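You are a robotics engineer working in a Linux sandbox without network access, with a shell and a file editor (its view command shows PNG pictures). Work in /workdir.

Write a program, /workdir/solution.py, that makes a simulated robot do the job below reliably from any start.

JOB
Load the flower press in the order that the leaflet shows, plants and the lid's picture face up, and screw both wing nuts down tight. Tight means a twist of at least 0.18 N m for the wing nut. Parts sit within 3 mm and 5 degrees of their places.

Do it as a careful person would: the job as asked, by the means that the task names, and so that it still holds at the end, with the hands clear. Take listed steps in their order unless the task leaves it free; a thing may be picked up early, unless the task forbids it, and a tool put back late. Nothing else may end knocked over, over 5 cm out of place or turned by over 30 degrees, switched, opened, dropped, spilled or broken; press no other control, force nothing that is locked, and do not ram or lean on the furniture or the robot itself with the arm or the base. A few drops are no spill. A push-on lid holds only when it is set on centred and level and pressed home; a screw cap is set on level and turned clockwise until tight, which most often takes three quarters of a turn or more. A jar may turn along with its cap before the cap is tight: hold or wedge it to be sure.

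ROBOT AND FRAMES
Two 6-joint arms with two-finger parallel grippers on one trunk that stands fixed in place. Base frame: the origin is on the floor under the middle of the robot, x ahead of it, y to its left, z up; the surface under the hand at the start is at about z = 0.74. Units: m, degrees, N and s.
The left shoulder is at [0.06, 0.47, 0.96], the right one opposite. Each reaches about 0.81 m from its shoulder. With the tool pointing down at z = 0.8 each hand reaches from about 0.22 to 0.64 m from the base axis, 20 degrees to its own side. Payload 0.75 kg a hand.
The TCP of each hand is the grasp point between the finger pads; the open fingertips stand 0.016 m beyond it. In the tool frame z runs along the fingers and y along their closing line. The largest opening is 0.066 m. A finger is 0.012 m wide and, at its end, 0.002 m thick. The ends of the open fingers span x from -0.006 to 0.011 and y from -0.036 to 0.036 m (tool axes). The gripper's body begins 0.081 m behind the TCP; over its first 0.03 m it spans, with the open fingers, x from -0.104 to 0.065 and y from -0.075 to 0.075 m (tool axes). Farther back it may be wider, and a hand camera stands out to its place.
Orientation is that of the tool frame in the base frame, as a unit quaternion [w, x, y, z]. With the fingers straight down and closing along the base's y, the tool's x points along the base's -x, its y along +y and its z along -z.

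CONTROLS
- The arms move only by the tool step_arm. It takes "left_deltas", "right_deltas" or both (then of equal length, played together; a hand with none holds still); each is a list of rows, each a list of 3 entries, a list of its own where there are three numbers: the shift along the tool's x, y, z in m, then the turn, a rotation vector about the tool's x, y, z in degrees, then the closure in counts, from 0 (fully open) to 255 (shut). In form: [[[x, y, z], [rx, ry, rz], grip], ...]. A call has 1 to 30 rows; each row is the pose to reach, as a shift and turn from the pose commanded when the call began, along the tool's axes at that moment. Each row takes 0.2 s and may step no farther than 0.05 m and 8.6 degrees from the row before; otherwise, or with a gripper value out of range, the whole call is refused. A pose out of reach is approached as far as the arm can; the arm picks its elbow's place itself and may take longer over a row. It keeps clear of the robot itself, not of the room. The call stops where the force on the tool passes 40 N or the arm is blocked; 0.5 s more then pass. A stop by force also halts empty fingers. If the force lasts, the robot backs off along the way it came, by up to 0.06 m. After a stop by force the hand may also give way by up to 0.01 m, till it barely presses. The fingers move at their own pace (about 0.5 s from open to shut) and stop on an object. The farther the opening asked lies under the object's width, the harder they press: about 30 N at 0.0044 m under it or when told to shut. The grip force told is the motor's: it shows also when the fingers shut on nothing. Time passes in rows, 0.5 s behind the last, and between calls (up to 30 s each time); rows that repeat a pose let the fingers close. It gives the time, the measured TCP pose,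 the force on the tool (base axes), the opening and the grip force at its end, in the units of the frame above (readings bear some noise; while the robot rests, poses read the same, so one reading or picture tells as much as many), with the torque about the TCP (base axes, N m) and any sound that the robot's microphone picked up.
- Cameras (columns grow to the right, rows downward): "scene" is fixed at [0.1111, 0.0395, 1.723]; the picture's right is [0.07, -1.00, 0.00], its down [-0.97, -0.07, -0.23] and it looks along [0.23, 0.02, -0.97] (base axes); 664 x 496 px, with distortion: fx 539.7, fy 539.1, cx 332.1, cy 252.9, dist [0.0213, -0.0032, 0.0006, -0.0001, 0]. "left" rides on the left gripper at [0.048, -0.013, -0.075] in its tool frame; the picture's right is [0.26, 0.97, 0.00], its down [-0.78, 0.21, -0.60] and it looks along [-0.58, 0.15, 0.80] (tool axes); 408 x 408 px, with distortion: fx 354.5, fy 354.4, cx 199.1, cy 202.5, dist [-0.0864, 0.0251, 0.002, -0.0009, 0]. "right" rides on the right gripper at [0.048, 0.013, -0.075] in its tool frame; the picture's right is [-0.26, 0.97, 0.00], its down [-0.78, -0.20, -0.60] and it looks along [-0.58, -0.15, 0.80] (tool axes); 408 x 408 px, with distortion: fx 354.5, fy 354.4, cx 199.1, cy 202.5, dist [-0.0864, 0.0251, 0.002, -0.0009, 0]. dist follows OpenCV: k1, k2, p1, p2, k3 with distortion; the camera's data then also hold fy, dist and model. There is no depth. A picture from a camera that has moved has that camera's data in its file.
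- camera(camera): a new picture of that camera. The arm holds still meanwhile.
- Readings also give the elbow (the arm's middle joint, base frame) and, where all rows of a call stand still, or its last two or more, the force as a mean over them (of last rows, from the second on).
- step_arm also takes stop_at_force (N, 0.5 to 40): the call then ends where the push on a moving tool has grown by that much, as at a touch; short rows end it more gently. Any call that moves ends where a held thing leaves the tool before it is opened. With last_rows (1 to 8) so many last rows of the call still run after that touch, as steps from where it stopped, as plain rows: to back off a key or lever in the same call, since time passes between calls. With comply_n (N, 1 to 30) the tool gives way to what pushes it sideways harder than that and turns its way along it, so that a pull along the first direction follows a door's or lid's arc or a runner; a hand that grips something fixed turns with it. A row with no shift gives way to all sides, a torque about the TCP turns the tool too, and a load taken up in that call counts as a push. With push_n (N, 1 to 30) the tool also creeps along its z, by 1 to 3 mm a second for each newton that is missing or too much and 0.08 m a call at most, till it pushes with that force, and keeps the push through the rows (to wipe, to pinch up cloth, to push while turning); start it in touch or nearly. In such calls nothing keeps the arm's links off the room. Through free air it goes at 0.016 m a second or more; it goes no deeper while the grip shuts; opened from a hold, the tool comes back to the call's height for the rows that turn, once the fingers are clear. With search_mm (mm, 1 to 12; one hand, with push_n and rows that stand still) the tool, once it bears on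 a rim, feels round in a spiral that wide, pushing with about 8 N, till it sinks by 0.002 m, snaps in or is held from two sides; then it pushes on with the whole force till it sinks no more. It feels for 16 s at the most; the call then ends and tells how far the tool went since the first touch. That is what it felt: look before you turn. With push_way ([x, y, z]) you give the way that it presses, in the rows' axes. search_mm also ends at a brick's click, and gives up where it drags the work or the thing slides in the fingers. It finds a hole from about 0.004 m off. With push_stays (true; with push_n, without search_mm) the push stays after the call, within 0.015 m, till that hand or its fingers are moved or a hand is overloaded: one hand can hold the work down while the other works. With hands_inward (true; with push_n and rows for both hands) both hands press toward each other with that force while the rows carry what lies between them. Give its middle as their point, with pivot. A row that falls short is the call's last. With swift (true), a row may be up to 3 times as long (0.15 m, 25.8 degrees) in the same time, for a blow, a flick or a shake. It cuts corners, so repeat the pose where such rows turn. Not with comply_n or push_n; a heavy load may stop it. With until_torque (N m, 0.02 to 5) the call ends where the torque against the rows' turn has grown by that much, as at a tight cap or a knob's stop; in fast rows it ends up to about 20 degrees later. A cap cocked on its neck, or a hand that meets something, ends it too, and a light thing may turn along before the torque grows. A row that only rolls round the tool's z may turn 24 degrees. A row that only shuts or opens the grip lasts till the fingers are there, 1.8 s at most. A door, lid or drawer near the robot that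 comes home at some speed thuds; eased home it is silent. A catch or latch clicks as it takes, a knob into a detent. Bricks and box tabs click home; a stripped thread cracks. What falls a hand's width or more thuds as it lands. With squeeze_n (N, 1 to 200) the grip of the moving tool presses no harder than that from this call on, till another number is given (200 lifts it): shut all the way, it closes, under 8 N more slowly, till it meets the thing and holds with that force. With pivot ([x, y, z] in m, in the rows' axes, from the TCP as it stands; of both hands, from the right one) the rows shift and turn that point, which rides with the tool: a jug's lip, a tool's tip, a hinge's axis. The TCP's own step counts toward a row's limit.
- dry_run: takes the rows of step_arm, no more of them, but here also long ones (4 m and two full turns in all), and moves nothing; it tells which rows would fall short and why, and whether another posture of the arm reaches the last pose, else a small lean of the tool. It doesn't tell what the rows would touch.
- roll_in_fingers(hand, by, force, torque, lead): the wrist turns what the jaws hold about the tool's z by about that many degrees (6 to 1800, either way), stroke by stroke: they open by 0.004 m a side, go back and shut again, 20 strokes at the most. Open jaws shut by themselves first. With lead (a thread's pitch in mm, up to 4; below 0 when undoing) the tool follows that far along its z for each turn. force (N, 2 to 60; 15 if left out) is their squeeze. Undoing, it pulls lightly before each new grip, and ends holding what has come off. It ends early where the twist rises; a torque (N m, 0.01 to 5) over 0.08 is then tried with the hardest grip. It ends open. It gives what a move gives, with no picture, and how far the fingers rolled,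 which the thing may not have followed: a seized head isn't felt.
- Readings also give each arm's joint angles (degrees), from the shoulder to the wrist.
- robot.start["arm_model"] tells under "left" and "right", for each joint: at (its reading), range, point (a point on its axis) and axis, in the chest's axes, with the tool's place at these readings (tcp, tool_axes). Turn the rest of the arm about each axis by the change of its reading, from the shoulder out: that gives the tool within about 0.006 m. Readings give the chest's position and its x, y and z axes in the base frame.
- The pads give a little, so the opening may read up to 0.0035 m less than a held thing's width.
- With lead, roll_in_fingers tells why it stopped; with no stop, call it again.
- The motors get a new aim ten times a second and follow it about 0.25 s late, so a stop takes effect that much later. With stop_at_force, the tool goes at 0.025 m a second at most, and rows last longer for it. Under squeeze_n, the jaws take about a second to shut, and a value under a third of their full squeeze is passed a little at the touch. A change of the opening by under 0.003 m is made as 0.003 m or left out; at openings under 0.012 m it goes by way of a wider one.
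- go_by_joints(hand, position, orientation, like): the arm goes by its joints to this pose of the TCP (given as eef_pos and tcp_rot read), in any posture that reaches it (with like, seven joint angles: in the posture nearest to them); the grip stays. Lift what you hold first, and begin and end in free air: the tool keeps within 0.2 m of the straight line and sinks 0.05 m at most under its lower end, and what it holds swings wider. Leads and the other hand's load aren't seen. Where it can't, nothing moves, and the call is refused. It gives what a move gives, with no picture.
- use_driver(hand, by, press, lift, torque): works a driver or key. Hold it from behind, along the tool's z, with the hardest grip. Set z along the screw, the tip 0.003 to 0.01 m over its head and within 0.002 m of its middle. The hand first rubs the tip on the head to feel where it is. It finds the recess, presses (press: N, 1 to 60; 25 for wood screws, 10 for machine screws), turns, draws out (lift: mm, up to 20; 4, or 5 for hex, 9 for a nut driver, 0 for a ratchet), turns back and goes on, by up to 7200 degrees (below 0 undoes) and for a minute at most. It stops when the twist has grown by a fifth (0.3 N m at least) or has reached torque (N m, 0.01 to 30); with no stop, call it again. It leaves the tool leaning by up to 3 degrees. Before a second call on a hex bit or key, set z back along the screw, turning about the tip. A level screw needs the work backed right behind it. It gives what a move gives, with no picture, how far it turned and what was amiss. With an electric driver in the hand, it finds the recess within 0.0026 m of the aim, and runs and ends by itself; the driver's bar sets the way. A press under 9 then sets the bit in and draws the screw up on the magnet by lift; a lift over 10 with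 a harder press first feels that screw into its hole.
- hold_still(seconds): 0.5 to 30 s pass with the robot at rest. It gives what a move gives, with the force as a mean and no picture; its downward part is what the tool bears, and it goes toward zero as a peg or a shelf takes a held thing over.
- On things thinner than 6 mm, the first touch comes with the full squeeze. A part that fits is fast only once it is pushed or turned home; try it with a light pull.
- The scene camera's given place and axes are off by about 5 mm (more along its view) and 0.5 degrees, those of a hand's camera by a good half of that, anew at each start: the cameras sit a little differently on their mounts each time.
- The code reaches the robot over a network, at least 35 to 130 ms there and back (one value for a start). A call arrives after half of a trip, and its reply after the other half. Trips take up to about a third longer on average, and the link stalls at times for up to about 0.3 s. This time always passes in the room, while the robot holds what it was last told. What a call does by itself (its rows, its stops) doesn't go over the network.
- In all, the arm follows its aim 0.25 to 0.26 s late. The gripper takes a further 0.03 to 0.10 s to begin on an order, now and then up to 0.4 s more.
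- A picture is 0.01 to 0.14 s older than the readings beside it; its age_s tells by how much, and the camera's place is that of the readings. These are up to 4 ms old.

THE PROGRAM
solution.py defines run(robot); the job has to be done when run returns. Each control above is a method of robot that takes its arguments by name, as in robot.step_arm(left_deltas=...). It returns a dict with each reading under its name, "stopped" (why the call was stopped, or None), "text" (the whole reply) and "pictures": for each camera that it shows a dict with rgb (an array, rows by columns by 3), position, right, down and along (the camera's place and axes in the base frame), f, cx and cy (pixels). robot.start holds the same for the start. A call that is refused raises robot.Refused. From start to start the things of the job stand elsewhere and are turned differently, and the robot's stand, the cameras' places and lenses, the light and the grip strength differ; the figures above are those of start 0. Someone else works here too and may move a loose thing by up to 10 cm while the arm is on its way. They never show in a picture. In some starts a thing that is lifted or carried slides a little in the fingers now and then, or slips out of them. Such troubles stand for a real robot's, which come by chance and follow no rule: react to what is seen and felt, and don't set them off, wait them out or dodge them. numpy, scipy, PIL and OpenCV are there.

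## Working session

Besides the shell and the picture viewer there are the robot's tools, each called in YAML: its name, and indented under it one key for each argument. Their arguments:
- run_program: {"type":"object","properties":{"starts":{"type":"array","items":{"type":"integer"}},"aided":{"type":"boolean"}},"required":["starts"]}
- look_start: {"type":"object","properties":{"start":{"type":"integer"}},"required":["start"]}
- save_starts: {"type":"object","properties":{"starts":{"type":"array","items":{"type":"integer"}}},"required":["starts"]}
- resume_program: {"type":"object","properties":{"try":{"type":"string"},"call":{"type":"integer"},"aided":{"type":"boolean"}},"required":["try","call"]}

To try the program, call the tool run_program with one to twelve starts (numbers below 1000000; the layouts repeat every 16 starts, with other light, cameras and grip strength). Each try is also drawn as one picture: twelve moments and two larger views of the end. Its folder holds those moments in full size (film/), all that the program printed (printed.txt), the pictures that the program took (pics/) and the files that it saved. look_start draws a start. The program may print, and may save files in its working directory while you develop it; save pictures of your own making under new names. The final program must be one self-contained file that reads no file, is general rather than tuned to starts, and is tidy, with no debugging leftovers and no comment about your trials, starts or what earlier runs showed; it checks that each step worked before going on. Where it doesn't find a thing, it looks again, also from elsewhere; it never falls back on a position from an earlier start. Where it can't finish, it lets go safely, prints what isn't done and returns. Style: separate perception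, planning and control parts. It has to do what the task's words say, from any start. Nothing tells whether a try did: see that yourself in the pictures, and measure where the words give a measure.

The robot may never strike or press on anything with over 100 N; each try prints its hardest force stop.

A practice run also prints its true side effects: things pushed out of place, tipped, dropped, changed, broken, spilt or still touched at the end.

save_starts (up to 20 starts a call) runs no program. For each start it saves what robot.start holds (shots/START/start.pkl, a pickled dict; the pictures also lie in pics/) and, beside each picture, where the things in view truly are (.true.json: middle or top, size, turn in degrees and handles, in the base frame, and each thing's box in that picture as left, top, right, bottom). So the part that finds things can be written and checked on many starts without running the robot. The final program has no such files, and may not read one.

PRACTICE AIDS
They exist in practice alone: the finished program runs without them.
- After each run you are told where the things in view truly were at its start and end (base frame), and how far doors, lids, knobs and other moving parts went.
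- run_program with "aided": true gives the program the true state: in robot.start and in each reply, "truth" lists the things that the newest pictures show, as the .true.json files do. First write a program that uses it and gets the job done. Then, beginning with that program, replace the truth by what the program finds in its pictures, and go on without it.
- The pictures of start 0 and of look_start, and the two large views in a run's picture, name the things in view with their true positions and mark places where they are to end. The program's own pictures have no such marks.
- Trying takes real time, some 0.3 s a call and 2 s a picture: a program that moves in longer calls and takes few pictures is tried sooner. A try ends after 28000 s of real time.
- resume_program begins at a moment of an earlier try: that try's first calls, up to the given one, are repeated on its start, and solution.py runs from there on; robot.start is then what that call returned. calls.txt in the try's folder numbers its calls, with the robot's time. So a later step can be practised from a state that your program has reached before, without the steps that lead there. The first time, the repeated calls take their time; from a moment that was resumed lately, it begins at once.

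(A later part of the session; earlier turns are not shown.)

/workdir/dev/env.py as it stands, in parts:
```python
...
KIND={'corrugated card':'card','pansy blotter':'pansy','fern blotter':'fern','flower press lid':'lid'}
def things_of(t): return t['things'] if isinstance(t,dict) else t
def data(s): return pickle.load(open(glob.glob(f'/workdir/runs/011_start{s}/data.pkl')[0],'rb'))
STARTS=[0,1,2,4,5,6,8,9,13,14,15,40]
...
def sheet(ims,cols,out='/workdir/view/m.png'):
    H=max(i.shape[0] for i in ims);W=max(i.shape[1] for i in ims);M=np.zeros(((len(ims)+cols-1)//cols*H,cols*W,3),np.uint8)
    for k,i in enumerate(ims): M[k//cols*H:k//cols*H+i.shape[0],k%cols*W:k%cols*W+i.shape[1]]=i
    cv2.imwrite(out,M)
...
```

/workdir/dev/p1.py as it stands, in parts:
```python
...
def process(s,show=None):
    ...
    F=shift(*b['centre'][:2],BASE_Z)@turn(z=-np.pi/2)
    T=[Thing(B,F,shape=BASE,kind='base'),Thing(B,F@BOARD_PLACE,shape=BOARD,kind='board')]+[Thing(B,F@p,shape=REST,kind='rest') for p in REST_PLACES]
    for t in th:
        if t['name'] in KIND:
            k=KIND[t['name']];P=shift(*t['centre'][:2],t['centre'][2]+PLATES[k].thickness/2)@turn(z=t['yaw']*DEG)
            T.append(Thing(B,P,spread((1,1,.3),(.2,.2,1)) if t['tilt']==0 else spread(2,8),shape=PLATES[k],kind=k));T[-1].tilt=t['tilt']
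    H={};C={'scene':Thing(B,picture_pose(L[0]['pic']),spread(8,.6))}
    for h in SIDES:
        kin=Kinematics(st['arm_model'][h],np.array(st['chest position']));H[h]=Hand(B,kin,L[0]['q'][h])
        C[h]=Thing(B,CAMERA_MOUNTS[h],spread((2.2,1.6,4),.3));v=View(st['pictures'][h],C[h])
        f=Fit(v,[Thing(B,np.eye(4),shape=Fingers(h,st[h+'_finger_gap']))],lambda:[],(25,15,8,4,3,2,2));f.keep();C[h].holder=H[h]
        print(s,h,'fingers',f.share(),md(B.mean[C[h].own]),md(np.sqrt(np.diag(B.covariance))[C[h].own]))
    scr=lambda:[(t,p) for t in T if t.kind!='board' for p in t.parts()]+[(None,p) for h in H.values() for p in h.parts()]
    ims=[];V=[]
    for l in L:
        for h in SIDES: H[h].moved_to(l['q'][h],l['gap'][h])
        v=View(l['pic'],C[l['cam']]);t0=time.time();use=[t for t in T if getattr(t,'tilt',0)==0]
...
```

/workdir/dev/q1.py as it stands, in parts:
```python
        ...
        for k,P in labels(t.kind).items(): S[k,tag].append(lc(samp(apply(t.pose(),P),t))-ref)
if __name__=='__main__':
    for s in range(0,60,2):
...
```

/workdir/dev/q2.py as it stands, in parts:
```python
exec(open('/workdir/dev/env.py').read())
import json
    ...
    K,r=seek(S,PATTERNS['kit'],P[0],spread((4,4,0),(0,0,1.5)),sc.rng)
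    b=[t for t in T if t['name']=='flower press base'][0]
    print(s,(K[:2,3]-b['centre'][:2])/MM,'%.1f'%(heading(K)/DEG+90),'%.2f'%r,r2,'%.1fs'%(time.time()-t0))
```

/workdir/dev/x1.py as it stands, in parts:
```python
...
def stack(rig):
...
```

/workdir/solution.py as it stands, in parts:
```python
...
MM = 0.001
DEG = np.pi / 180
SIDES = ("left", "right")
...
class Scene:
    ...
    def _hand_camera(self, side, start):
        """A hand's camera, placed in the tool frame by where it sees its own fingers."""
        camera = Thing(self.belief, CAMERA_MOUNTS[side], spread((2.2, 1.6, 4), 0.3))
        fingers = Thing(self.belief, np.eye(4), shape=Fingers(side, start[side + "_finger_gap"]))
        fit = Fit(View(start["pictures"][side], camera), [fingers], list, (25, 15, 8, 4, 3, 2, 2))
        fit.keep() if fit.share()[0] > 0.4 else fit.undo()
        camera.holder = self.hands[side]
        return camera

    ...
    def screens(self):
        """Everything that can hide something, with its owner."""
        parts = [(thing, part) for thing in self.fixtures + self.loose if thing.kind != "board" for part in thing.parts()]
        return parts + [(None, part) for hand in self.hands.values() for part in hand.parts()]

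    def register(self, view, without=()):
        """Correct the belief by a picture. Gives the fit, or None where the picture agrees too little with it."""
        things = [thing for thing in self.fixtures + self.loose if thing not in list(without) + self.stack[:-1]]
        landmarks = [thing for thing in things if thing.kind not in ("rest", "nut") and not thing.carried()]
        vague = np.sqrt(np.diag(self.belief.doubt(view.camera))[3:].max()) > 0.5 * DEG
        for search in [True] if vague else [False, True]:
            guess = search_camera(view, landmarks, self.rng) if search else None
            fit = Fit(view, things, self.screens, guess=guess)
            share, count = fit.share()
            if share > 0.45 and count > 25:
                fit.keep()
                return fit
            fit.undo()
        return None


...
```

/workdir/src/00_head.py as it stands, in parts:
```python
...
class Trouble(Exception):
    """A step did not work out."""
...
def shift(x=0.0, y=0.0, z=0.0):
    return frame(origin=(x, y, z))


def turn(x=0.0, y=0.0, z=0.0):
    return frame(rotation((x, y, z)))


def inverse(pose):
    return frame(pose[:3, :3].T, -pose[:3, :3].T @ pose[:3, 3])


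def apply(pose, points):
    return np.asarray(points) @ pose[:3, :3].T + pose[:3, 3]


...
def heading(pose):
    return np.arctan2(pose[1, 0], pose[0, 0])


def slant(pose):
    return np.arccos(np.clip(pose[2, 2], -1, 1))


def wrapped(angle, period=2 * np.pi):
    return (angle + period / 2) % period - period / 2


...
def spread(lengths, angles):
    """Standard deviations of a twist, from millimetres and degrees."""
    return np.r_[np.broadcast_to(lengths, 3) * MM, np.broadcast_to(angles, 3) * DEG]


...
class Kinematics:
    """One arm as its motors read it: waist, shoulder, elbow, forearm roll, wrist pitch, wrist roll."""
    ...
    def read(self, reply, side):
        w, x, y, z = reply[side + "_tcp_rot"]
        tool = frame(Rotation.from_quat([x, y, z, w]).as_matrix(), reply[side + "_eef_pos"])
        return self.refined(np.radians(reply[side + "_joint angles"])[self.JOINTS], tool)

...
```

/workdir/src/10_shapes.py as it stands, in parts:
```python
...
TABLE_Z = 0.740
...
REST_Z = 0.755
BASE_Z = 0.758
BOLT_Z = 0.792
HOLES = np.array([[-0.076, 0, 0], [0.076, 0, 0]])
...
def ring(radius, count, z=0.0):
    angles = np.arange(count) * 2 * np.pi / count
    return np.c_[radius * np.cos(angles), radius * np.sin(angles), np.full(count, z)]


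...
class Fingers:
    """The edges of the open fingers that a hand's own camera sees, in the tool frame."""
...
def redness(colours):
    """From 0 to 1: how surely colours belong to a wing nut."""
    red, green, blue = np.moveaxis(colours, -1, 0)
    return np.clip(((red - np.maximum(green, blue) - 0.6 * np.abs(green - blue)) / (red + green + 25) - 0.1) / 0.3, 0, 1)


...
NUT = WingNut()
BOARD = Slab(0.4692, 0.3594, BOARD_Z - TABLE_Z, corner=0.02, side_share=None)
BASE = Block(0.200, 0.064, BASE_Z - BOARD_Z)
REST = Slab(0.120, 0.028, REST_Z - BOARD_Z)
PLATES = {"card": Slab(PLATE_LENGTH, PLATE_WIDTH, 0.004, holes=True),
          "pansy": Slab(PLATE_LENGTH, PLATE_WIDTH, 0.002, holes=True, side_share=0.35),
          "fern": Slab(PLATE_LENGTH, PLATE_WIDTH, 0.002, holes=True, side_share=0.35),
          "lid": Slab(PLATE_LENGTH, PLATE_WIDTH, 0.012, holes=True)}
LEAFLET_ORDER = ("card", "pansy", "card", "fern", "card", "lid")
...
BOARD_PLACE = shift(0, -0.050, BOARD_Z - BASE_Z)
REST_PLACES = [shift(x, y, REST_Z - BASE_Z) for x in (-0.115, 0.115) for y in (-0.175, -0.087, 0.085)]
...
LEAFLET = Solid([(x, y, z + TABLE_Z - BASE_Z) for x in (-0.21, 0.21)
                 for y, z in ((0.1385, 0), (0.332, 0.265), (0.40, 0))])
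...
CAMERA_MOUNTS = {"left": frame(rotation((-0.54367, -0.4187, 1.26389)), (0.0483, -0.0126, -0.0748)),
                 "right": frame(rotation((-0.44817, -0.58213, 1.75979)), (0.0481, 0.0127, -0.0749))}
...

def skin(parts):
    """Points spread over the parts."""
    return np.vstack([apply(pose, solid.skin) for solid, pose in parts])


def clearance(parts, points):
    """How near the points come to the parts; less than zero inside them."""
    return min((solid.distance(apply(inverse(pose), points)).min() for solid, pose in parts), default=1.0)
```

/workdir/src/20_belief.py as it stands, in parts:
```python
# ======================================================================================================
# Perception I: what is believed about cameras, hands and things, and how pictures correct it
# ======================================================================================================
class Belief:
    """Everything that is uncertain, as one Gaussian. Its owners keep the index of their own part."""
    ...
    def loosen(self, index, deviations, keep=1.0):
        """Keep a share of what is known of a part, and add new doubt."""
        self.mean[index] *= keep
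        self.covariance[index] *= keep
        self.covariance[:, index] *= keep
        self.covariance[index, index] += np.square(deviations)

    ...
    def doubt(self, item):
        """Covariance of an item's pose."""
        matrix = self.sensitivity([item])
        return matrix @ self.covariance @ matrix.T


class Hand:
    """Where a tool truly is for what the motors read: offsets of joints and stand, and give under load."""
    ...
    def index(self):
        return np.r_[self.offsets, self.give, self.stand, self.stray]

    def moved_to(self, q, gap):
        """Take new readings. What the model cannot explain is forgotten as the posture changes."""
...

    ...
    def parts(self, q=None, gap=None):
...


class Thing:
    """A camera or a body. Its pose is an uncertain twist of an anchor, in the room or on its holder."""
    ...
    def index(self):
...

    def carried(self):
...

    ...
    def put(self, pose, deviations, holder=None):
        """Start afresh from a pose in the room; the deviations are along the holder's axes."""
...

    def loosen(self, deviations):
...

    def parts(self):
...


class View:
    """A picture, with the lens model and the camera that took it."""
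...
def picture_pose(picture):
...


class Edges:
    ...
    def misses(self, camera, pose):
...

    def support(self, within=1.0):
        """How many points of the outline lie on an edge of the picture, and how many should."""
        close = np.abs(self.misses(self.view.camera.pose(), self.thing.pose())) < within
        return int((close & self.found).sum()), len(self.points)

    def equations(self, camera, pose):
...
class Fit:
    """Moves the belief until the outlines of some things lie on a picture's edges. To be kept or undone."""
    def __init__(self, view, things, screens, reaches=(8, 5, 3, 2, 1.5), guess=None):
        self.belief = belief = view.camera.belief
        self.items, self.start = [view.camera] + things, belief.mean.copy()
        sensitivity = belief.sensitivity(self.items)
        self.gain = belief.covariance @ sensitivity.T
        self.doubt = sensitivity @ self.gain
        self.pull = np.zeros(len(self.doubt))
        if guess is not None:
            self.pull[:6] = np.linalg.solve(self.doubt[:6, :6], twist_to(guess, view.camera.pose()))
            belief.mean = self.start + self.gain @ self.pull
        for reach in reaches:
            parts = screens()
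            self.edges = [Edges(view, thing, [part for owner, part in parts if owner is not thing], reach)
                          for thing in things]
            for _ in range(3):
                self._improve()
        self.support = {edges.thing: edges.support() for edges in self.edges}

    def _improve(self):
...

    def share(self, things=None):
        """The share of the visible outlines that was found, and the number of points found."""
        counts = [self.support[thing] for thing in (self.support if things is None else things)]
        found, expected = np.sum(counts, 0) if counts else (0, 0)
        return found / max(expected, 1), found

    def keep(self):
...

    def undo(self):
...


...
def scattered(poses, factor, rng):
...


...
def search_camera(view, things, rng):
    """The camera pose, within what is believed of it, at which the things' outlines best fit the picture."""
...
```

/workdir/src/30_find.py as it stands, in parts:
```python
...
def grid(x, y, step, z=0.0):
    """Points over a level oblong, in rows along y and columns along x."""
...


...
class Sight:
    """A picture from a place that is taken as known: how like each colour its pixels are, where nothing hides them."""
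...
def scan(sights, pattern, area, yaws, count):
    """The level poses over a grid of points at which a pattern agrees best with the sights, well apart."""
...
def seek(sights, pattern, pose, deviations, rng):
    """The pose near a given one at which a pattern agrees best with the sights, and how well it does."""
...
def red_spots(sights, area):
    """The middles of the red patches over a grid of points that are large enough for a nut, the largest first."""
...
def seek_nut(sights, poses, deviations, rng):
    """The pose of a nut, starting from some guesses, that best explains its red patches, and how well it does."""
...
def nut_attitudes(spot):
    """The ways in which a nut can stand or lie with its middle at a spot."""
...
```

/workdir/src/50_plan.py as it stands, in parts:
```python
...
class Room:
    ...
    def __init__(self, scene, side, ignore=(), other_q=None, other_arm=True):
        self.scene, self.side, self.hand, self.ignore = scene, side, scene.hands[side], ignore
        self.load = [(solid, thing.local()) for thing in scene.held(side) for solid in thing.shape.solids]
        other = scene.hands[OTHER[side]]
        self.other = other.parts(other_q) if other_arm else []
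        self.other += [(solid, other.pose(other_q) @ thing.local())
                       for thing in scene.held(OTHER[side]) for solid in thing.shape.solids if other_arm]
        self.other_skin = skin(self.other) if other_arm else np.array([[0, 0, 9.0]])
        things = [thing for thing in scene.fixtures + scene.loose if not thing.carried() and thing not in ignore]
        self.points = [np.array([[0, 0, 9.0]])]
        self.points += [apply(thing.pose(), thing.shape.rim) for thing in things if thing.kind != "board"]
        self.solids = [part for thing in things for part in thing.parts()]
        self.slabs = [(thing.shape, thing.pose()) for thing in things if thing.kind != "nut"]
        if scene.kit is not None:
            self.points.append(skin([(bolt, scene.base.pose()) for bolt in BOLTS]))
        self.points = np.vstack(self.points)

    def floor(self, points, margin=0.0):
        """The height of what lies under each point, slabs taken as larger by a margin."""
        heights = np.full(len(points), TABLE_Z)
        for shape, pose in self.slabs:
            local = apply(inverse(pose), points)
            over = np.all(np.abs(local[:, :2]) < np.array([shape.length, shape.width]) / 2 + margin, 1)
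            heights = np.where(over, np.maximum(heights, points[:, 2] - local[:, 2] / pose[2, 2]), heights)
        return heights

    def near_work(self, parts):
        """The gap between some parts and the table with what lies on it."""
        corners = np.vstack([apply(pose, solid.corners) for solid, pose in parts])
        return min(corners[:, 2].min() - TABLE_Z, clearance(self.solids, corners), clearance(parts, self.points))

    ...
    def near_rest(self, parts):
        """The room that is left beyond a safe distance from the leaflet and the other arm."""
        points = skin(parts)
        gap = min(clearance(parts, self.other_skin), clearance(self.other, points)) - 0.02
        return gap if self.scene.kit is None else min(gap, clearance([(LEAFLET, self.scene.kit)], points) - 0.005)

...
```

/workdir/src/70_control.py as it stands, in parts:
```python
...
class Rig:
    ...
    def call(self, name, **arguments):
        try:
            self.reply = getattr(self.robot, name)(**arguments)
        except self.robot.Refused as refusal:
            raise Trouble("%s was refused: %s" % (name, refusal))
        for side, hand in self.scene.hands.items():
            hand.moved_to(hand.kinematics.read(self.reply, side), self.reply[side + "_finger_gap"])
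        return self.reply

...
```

```bash
cd /workdir; cat > src/40_scene.py <<'E'


# ======================================================================================================
# Perception III: the scene as a whole
# ======================================================================================================

class Scene:
    """The robot's hands and cameras, the kit, and the plates and nuts, all in one belief."""

    def __init__(self, start):
        self.belief, self.rng = Belief(), np.random.default_rng(0)
        self.hands = {}
        self.cameras = {"scene": Thing(self.belief, picture_pose(start["pictures"]["scene"]), spread(8, 0.6))}
        for side in SIDES:
            kinematics = Kinematics(start["arm_model"][side], np.array(start["chest position"]))
            self.hands[side] = Hand(self.belief, kinematics, kinematics.read(start, side))
            self.cameras[side] = self._hand_camera(side, start)
        self.board, self.base, self.fixtures, self.pieces, self.stack = None, None, [], [], []

    def _hand_camera(self, side, start):
        """A hand's camera, placed in the tool frame by where it sees its own fingers."""
        camera = Thing(self.belief, CAMERA_MOUNTS[side], spread((2.2, 1.6, 4), 0.3))
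        fingers = Thing(self.belief, np.eye(4), shape=Fingers(side, start[side + "_finger_gap"]))
        fit = Fit(View(start["pictures"][side], camera), [fingers], list, (25, 15, 8, 4, 3, 2, 2))
        fit.keep() if fit.share()[0] > 0.4 else fit.undo()
        camera.holder = self.hands[side]
        return camera

    def kit(self):
        """The kit's frame: the place of the base on the board."""
        return self.board.pose() @ inverse(BOARD_PLACE)

    def loose(self, *kinds):
        return [thing for thing in self.pieces if thing.kind in kinds and not thing.holder]

    def held(self, side):
        return [thing for thing in self.pieces if thing.holder is self.hands[side]]

    def press(self):
        return [self.base] + [thing for thing in self.pieces if thing.holder is self.base]

    def stack_height(self):
        return sum(plate.shape.thickness for plate in self.stack)

    def nut_on(self, bolt):
        """The nut that sits on a bolt, or None."""
        return next((thing for thing in self.press() if thing.kind == "nut"
                     and np.linalg.norm((thing.local()[:3, 3] - HOLES[bolt])[:2]) < 0.01), None)

    def slabs(self, ignore=()):
        return [(thing.shape, thing.pose()) for thing in self.fixtures + self.pieces
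                if thing.kind != "nut" and not thing.carried() and thing not in ignore]

    def screens(self):
        """Everything that can hide something, with its owner."""
        things = [thing for thing in self.fixtures + self.pieces if thing is not self.board]
        return ([(thing, part) for thing in things for part in thing.parts()]
                + [(None, part) for hand in self.hands.values() for part in hand.parts()])

    def sight(self, view):
        leaflet = [(LEAFLET, self.kit())] if self.board else []
        return Sight(view, leaflet + [part for hand in self.hands.values() for part in hand.parts()])

    def register(self, view, without=()):
        """Correct the belief by a picture. Gives the fit, or None where the picture agrees too little with it.

        A plate or nut that is not where it was believed to be is left out, so that it misleads nothing else.
        """
        things = [thing for thing in self.fixtures + self.pieces if thing not in list(without) + self.stack[:-1]]
        landmarks = [thing for thing in things if thing.kind not in ("rest", "nut") and not thing.carried()]
        vague = np.sqrt(np.diag(self.belief.doubt(view.camera))[3:].max()) > 0.5 * DEG
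        near = view.camera.pose()[2, 3] < TABLE_Z + 0.2
        reaches = (14, 8, 5, 3, 2) if near else (8, 5, 3, 2, 1.5)
        for search in [True] if vague else [False, True]:
            guess = search_camera(view, landmarks, self.rng) if search else None
            fit = Fit(view, things, self.screens, reaches, guess)
            lost = [thing for thing in things if thing in self.pieces + [self.base]
                    and fit.support[thing][0] < 0.3 * fit.support[thing][1] - 3]
            if 0 < len(lost) <= 3:
                fit.undo()
                fit = Fit(view, [thing for thing in things if thing not in lost], self.screens, reaches, guess)
            share, count = fit.share()
            if share > 0.45 and count > 25:
                fit.keep()
                return fit
            fit.undo()
        return None

    def find_kit(self, view):
        """Look for the board with the base on it. Tells whether it was found."""
        sights, area = [self.sight(view)], grid((0.1, 0.9), (-0.6, 0.7), 0.005, BASE_Z)
        pose = scan(sights, PATTERNS["kit"], area, np.arange(-135, -44, 3) * DEG, 1)[0]
        pose, match = seek(sights, PATTERNS["kit"], pose, spread((4, 4, 0), (0, 0, 1.5)), self.rng)
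        if match < 0.35:
            return False
        self.board = Thing(self.belief, pose @ BOARD_PLACE, spread((20, 20, 0), (0, 0, 3)), shape=BOARD, kind="board")
        on_board = inverse(BOARD_PLACE)
        self.base = Thing(self.belief, on_board, spread((1.5, 1.5, 0.05), (0.02, 0.02, 0.7)), self.board, BASE, "base")
        self.fixtures = [self.board, self.base]
        self.fixtures += [Thing(self.belief, on_board @ place, None, self.board, REST, "rest") for place in REST_PLACES]
        Fit(sights[0].view, self.fixtures[:2], self.screens, (4, 3, 2))
        for thing in self.fixtures[:2]:
            thing.anchor, self.belief.mean[thing.own] = thing.local(), 0
        return True

    def _area(self):
        middle = self.board.pose()[:2, 3]
        return grid(middle[0] + np.array([-0.3, 0.3]), middle[1] + np.array([-0.42, 0.42]), 0.004, REST_Z + 0.003)

    def _add(self, kind, pose, deviations):
        self.pieces.append(Thing(self.belief, pose, deviations, shape=PLATES.get(kind, NUT), kind=kind))
        return self.pieces[-1]

    def find_press(self, sights):
        """Put the press where its top is seen, near where it was."""
        top = (self.stack or [self.base])[-1]
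        for reach in (1, 4):
            deviations = reach * spread((10, 10, 0), (0, 0, 7))
            pose, match = seek(sights, PATTERNS[top.kind], top.pose(), deviations, self.rng)
            if match > 0.5:
                self.base.put(pose @ inverse(top.pose()) @ self.base.pose(), spread((3, 3, 0.05), (0, 0, 2)), self.board)
                return
        raise Trouble("the press is not to be seen")

    def find_plates(self, sights):
        """Find the plates that are not yet on the press, afresh."""
        self.pieces = [thing for thing in self.pieces if thing.holder]
        top, wanted = self.base.pose() @ shift(z=self.stack_height()), LEAFLET_ORDER[len(self.stack):]
        for kind in PLATES:
            count, found = wanted.count(kind), []
            for pose in scan(sights, PATTERNS[kind], self._area(), np.arange(0, 360, 8) * DEG, count + 1) if count else ():
                over_press = np.linalg.norm((pose - top)[:2, 3]) < 0.04
                pose[2, 3] = (top[2, 3] + 0.010 if over_press else REST_Z) + PLATES[kind].thickness
                deviations = spread((5, 5, 16 if over_press else 6), (5, 5, 4) if len(sights) > 1 else (1, 1, 4))
                pose, match = seek(sights, PATTERNS[kind], pose, deviations, self.rng)
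                if match > 0.45 and not (over_press and (kind != wanted[0] or len(sights) == 1)):
                    found.append((over_press - match, pose))
            for _, pose in sorted(found, key=lambda entry: entry[0])[:count]:
                if kind != "fern" and pose[:3, 0] @ top[:3, 0] < 0:
                    pose = pose @ turn(z=np.pi)
                self._add(kind, pose, spread(3, 3))
        plates = self.loose(*PLATES)
        for sight in sights if plates else ():
            Fit(sight.view, plates, lambda: [(None, part) for part in sight.screens]
                + [(plate, part) for plate in plates for part in plate.parts()], (4, 3, 2, 1.5)).keep()
        for plate in plates:
            self._settle(plate)

    def _settle(self, plate):
        """A plate that is seen to lie about level on the table, the board or a rest, does so exactly."""
        pose = plate.pose()
        under = floor(self.slabs(self.pieces), apply(pose, np.r_[plate.shape.border, ring(0.005, 4)])).max()
        height = under + plate.shape.thickness
        if abs(pose[2, 3] - height) < 2.5 * MM and slant(pose) < 3.5 * DEG:
            plate.put(shift(*pose[:2, 3], height) @ turn(z=heading(pose)), spread((2, 2, 0.4), (0.3, 0.2, 1)))
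        else:
            plate.put(pose, spread(3, (4, 4, 2)))

    def find_nuts(self, sights):
        """Find the nuts afresh, roughly. One that stands on a bolt belongs to the press."""
        self.pieces = [thing for thing in self.pieces if thing.kind != "nut"]
        area = self._area()
        area[..., 2] = floor(self.slabs(), area.reshape(-1, 3)).reshape(area.shape[:2]) + 0.008
        found = [seek_nut(sights, nut_attitudes(spot), spread(3, 9), self.rng) for spot in red_spots(sights, area)[:4]]
        for pose, match in sorted(found, key=lambda entry: -entry[1]):
            others = [thing.pose()[:3, 3] for thing in self.pieces if thing.kind == "nut"]
            if match > 0.35 and len(others) < 2 and all(np.linalg.norm(pose[:3, 3] - other) > 0.02 for other in others):
                nut = self._add("nut", pose, spread(3, 15))
                for bolt, place in enumerate(apply(self.base.pose(), HOLES)):
                    if np.linalg.norm((pose[:3, 3] - place)[:2]) < 0.006 and slant(pose) < 20 * DEG:
                        self.mount(nut, bolt, pose, 12)

    def mount(self, nut, bolt, pose, doubt):
        """Take a nut as standing on a bolt, with the height and heading of a pose; doubt is that of the heading."""
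        local = inverse(self.base.pose()) @ pose
        height = np.clip(local[2, 3], self.stack_height(), BOLT_Z - BASE_Z)
        nut.put(self.base.pose() @ shift(*HOLES[bolt, :2], height) @ turn(z=heading(local)),
                spread((0.4, 0.4, 1), (1, 1, doubt)), self.base)

    def follow(self, thing, views, deviations):
        """Correct the pose of a thing that may have moved a little; search for it if its outline does not fit."""
        thing.loosen(deviations)
        before, shown = thing.pose(), (self.stack or [thing])[-1] if thing is self.base else thing
        if self._confirmed(shown, views):
            return
        sights = [self.sight(view) for view in views]
        if thing is self.base:
            self.find_press(sights)
        else:
            wide = spread(5, 10) if thing.carried() else spread((5, 5, 0.5), (1, 1, 6))
            if thing.kind == "nut":
                guesses = [before] + list(scattered(np.tile(before, (200, 1, 1)), np.diag(1.5 * wide), self.rng))
                pose, match = seek_nut(sights, guesses, 0.5 * wide, self.rng)
            else:
                pose, match = seek(sights, PATTERNS[thing.kind], before, wide, self.rng)
            if match < 0.55:
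                raise Trouble("the %s is not where it was" % thing.kind)
            thing.put(pose, deviations, thing.holder)
        self._confirmed(shown, views)

    def _confirmed(self, thing, views):
        """Register pictures, and tell whether they show a thing where it is believed to be."""
        verdicts = []
        for view in views:
            fit = self.register(view)
            verdicts.append(fit.verdict(thing) if fit else False)
        return True in verdicts and False not in verdicts
E
python3 - <<'E'
def sub(f,a,b):
    s=open(f).read();assert a in s,(f,a);open(f,'w').write(s.replace(a,b))
sub('src/20_belief.py','''    def support(self, within=1.0):
        """How many points of the outline lie on an edge of the picture, and how many should."""
        close = np.abs(self.misses(self.view.camera.pose(), self.thing.pose())) < within
        return int((close & self.found).sum()), len(self.points)
''','''    def agreeing(self):
        """Which points of the outline lie on an edge of the picture."""
        camera, pose = self.view.camera.pose(), self.thing.pose()
        distances = np.linalg.norm(apply(pose, self.points) - camera[:3, 3], axis=1)
        return self.found & (np.abs(self.misses(camera, pose)) < np.maximum(1, 0.5 * MM * self.view.focal[0] / distances))
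''')
sub('src/20_belief.py','''        self.support = {edges.thing: edges.support() for edges in self.edges}
''','''        self.agreeing = {edges.thing: edges.agreeing() for edges in self.edges}
        self.support = {thing: (agreeing.sum(), len(agreeing)) for thing, agreeing in self.agreeing.items()}
''')
sub('src/20_belief.py','''    def share(self, things=None):
        """The share of the visible outlines that was found, and the number of points found."""
        counts = [self.support[thing] for thing in (self.support if things is None else things)]
        found, expected = np.sum(counts, 0) if counts else (0, 0)
        return found / max(expected, 1), found
''','''    def share(self):
        """The share of the visible outlines that was found, and the number of points found."""
        found, expected = np.sum(list(self.support.values()), 0)
        return found / max(expected, 1), found

    def verdict(self, thing):
        """Whether the picture shows a thing at its pose; None if it shows too little of it.

        The long edges of a slab would fit anywhere along them, so an end or a hole has to fit too.
        """
        if thing not in self.agreeing:
            return False
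        agreeing, edge = self.agreeing[thing], self.edges[self.items.index(thing) - 1].edge
        if len(agreeing) < 15:
            return None
        ends = [agreeing[edge == number].mean() for number in (0, 2, 4, 5) if (edge == number).sum() > 4]
        return bool(agreeing.mean() > 0.5 and (thing.kind == "nut" or max(ends, default=1) > 0.5))
''')
sub('src/10_shapes.py','''def skin(parts):''','''def floor(slabs, points, margin=0.0):
    """The height of what lies under each point, of slabs with their poses that are taken as larger by a margin."""
    heights = np.full(len(points), TABLE_Z)
    for shape, pose in slabs:
        local = apply(inverse(pose), points)
        over = np.all(np.abs(local[:, :2]) < np.array([shape.length, shape.width]) / 2 + margin, 1)
        heights = np.where(over, np.maximum(heights, points[:, 2] - local[:, 2] / pose[2, 2]), heights)
    return heights


def skin(parts):''')
s=open('src/50_plan.py').read()
a=s.index('    def floor(self');b=s.index('    def near_work')
s=s[:a]+s[b:]
s=s.replace('scene.fixtures + scene.loose','scene.fixtures + scene.pieces').replace('''        self.slabs = [(thing.shape, thing.pose()) for thing in things if thing.kind != "nut"]
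        if scene.kit is not None:
''','''        self.slabs = scene.slabs(ignore)
        self.leaflet = [(LEAFLET, scene.kit())] if scene.board else []
        if scene.base in things:
''').replace("return gap if self.scene.kit is None else min(gap, clearance([(LEAFLET, self.scene.kit)], points) - 0.005)","return min(gap, clearance(self.leaflet, points) - 0.005)")
open('src/50_plan.py','w').write(s)
E
cat > dev/q3.py <<'E'
exec(open('/workdir/dev/env.py').read())
def report(sc,T):
    b=[t for t in T if t['name']=='flower press base'][0];C=shift(*b['centre'][:2],BASE_Z)@turn(z=-np.pi/2)@inverse(sc.kit());out=[]
    for t in T:
        k=KIND.get(t['name'],'nut' if t['name']=='wing nut' else None)
        if not k: continue
        c=lambda p:apply(C@p.pose(),NUT.middle if k=='nut' else (0,0,-p.shape.thickness/2))
        P=sorted(sc.loose(k),key=lambda p:np.linalg.norm(c(p)-t['centre']))
        if not P or np.linalg.norm(c(P[0])-t['centre'])>.04: out.append('%s MISSING'%k);continue
        p=P[0];e=(c(p)-t['centre'])/MM;dy=wrapped(heading(C@p.pose())-t['yaw']*DEG,np.pi if k in('lid','card') else 2*np.pi)/DEG;dt=slant(p.pose())/DEG-t['tilt']
        if k=='nut': dy=0
        if abs(e).max()>(4 if k=='nut' else 2) or abs(dy)>1.5 or abs(dt)>(15 if k=='nut' else 2): out.append('%s %s y%.1f t%.1f/%d'%(k,e.round(1),dy,dt,t['tilt']))
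    return '%d | '%len(sc.pieces)+'; '.join(out)
if __name__=='__main__':
  for s in STARTS[int(sys.argv[1])::2]:
    st,L=data(s);sc=Scene(st);T=things_of(L[0]['truth']);S=[];t0=time.time();R=[]
    for l in L:
        if l['tag'] not in('scene','over','observe'): continue
        for h in SIDES: sc.hands[h].moved_to(l['q'][h],l['gap'][h])
        v=View(l['pic'],sc.cameras[l['cam']])
        if l['cam']=='scene':
            assert sc.find_kit(v);sc.find_plates([sc.sight(v)]);print(s,'first',report(sc,T).replace('; nut MISSING',''))
        f=sc.register(v);R.append('%s %.2f'%(l['cam'][0],f.share()[0]) if f else l['cam'][0]+' FAIL')
        if f: S.append(sc.sight(v))
    t1=time.time();sc.find_plates(S);t2=time.time();sc.find_nuts(S);print(s,'    ALL',R,report(sc,T),'%.0f %.0f %.0f s'%(t1-t0,t2-t1,time.time()-t2))
E
export OMP_NUM_THREADS=1; (python3 dev/q3.py 0 > /tmp/a 2>&1 & python3 dev/q3.py 1 > /tmp/b 2>&1; wait); cat /tmp/a /tmp/b
```

```text
0 first 6 | card [  3.1   1.1 -10.7] y0.0 t1.0/0; card [ 2.6  0.4 -7. ] y-0.6 t0.5/0; fern [  0.7 -17.5   0. ] y-0.1 t0.0/0; card [ 4.2  0.2 -9.5] y-0.5 t0.6/0; lid [  3.8   0.5 -13. ] y0.1 t0.9/0
0     ALL ['s 0.73', 'l 0.87', 'l 0.90', 'r 0.89', 'r 0.89'] 8 | card [ 1.9 -1.1 -6.3] y-0.2 t1.5/0; card [ 1.7 -1.1 -3.4] y-0.6 t1.2/0; fern [ -0.1 -18.8   0. ] y0.5 t0.0/0; lid [ 0.8 -0.8 -2. ] y0.2 t0.0/0 5 3 4 s
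2 first 6 | card [4.2 8.5 0. ] y-1.5 t0.0/0; pansy [-1.7  4.8  0. ] y-1.5 t0.0/0; card [5.  7.2 2.5] y-2.1 t0.6/0; fern [-0.  -0.8  0. ] y-1.6 t0.0/0; card [7.4 1.7 0. ] y-1.3 t0.0/0; lid [  6.4 -15.   -8.1] y-2.1 t1.2/0
2     ALL ['s 0.94', 'l 0.91', 'l 0.95', 'r 0.96', 'r 0.97'] 8 | card [4.6 2.3 0. ] y-0.7 t0.0/0; pansy [1.9 2.2 0. ] y-0.7 t0.0/0; card [4.8 1.6 0. ] y-1.2 t0.0/0; card [ 5.1 -0.3  0. ] y-0.2 t0.0/0; lid [ 2.2 -1.1  0. ] y-0.7 t0.0/0; nut [ 6.1  1.2 -1.2] y0.0 t3.2/96; nut [ 0.3  1.1 -0.9] y0.0 t-17.2/96 5 3 3 s
5 first 4 | card [  2.8  -0.  -12. ] y0.2 t2.0/0; pansy [ 2.4 -1.6 -4.9] y0.1 t0.5/0; card [  3.4   0.1 -11.2] y0.8 t1.7/0; fern MISSING; card [  5.    0.4 -11.4] y1.0 t1.6/0; lid MISSING
5     ALL ['s 0.70', 'l 0.83', 'l 0.80', 'r 0.74'] 6 | card [ 2.1 -2.3 -6.5] y0.0 t3.7/0; pansy [ 1.7 -1.  -3.1] y-0.3 t4.9/0; card [ 2.1 -1.7 -3.6] y0.5 t0.7/0; fern MISSING; card [-1.  -3.4  0. ] y0.3 t0.0/0; lid MISSING 4 2 2 s
8 first 3 | pansy MISSING; card [-2.1 -0.7  3.6] y0.5 t0.9/0; fern MISSING; card [-1.5  0.3  3.1] y0.6 t0.5/0; lid MISSING
8     ALL ['s 0.83', 'l 0.93', 'l 0.98', 'r 0.79', 'r 0.94'] 7 | lid MISSING 4 3 3 s
13 first 5 | card [ 0.8  0.3 -5.4] y0.4 t1.7/0; pansy [  3.4  -1.8 -11. ] y-2.6 t-10.0/10; card [ 1.3  0.7 -4. ] y0.8 t1.1/0; fern [  6.1  -0.1 -16.3] y-3.1 t-7.5/10; card [ 2.8  1.9 -5.2] y0.9 t0.2/0; lid MISSING
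13     ALL ['s 0.77', 'l 0.93', 'l 0.98', 'r 0.78', 'r 0.92'] 7 | card [ 0.1  0.5 -3.5] y-0.1 t1.1/0; fern [ 0.3  0.4 -3.5] y0.8 t2.4/10; lid MISSING 5 2 2 s
15 first 6 | fern [-1.   0.2  2.9] y-0.2 t1.1/0; lid [-0.5 -0.8 -4.9] y0.6 t3.5/0
15     ALL ['s 0.99', 'l 0.98', 'l 0.98'] 8 | lid [-0.5 -0.  -2. ] y0.3 t0.0/0; nut [-1.  -1.1  4.3] y0.0 t9.9/96 4 2 2 s
1 first 6 | card [ 1.3  3.  -2.7] y0.0 t1.1/0; pansy [-0.7  0.2  6. ] y-0.1 t0.6/0; card [ 2.4  3.  -4.5] y-0.3 t1.1/0; fern [-0.5 -0.1  4.8] y0.0 t0.6/0; card [ 4.2  2.5 -5.6] y0.7 t1.2/0; lid [ 3.1 -0.  -3.6] y0.1 t1.9/0
1     ALL ['s 0.89', 'l 0.99', 'l 0.94'] 8 | nut [ 0.9  0.9 -1.6] y0.0 t30.2/96 4 2 2 s
4 first 6 | card [-1.4  3.6 -8. ] y0.1 t0.4/0; pansy [-0.7  4.5 -7.3] y0.1 t0.4/1; card [-2.   3.7 -7.5] y-0.4 t0.6/0; fern [-3.   3.7  0.7] y-0.6 t3.6/0; card [-2.7  4.3 -8.6] y-0.5 t0.4/0; lid [ -0.3   5.2 -12.2] y0.1 t1.4/0
4     ALL ['s 0.71', 'l 0.85', 'l 0.85', 'r 0.87', 'r 0.91'] 8 | card [-2.7  1.7 -6.8] y-0.0 t0.4/0; pansy [-3.4  1.7 -3.2] y-0.2 t1.4/1; card [-3.4  0.9 -4.5] y-0.5 t1.4/0; fern [-5.1  1.1  0. ] y-0.7 t0.0/0; card [-6.3 -0.8  0. ] y-1.0 t0.0/0; lid [-4.   1.5 -2.9] y-0.4 t3.8/0; nut [-6.   1.9  2.9] y0.0 t-4.2/118 5 3 3 s
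6 first 6 | card [-1.2 -4.   2.7] y0.2 t1.3/0; pansy [-1.  -4.8  3.9] y0.0 t0.9/0; card [-0.  -3.2  0. ] y-0.1 t0.0/0; fern [-0.5 -4.8  2.6] y0.0 t0.6/0; card [ 1.3 -3.1  0. ] y1.0 t0.0/0; lid [ 4.2 -5.7 -9.6] y-0.0 t0.6/0
6     ALL ['s 0.97', 'l 0.94', 'l 0.98'] 8 | nut [ 0.8  1.7 -1.9] y0.0 t-23.4/96 4 2 2 s
9 first 6 | card [-0.9  1.1 -5.6] y0.2 t1.9/0; card [-0.2  1.2 -5.5] y-0.0 t1.5/0; fern [-2.   0.3  3.6] y-0.1 t0.9/0; lid [  3.8  -1.  -10.4] y-0.5 t3.0/0
9     ALL ['s 0.91', 'l 0.96', 'l 0.96', 'r 0.93', 'r 0.94'] 8 | card [-3.5  0.   0. ] y-0.1 t0.0/0; pansy [-3.8  0.3  0. ] y-0.1 t0.0/0; card [-3.9  0.1  0. ] y-0.4 t0.0/0; fern [-4.   0.3  0. ] y-0.1 t0.0/0; card [-4.1  0.1  0. ] y0.5 t0.0/0; lid [-4.1  0.   0. ] y0.1 t0.0/0; nut [-5.3 -1.   0.3] y0.0 t-0.8/123; nut [-5.3  2.2  5.8] y0.0 t7.3/96 5 3 3 s
14 first 6 | card [-1.8  1.3 -4. ] y0.1 t1.0/0; pansy [-3.7  1.6  4. ] y-0.2 t0.8/0; card [-2.   2.7  0. ] y-0.8 t0.0/0; fern [-3.6  1.9  5.7] y-0.1 t0.5/0; card [ 2.2  2.5 -4.4] y0.2 t0.8/0; lid [-2.9  1.9  5.3] y0.4 t1.4/0
14     ALL ['s 0.96', 'l 0.98', 'l 0.98'] 8 | card [-0.3 -0.7 -2.7] y-0.0 t1.1/0 4 2 1 s
40 first 6 | pansy [  4.  -10.9  -9.3] y-0.7 t-1.5/8; fern [  4.  -18.7  -9.3] y-2.2 t-4.7/9; lid [ 2.5 -6.4 -3. ] y-0.4 t-0.9/9
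40     ALL ['s 0.97', 'l 0.93', 'l 0.98', 'r 0.84', 'r 0.93'] 8 | nut [ 1.7 -0.9 -0.3] y0.0 t-16.9/96 5 3 3 s
```

```bash
cd /workdir; python3 - <<'E'
exec(open('dev/env.py').read())
ims=[]
for s in (5,8,13):
    st,L=data(s);r=[]
    for l in L:
        if l['tag'] in('scene','over','observe'): r.append(cv2.resize(l['pic']['rgb'][:,:,::-1],(380,380) if l['cam']!='scene' else (380,284)))
    ims+=r+[np.zeros((1,1,3),np.uint8)]*(5-len(r))
sheet(ims,5)
E
```

```text
(no output)
```

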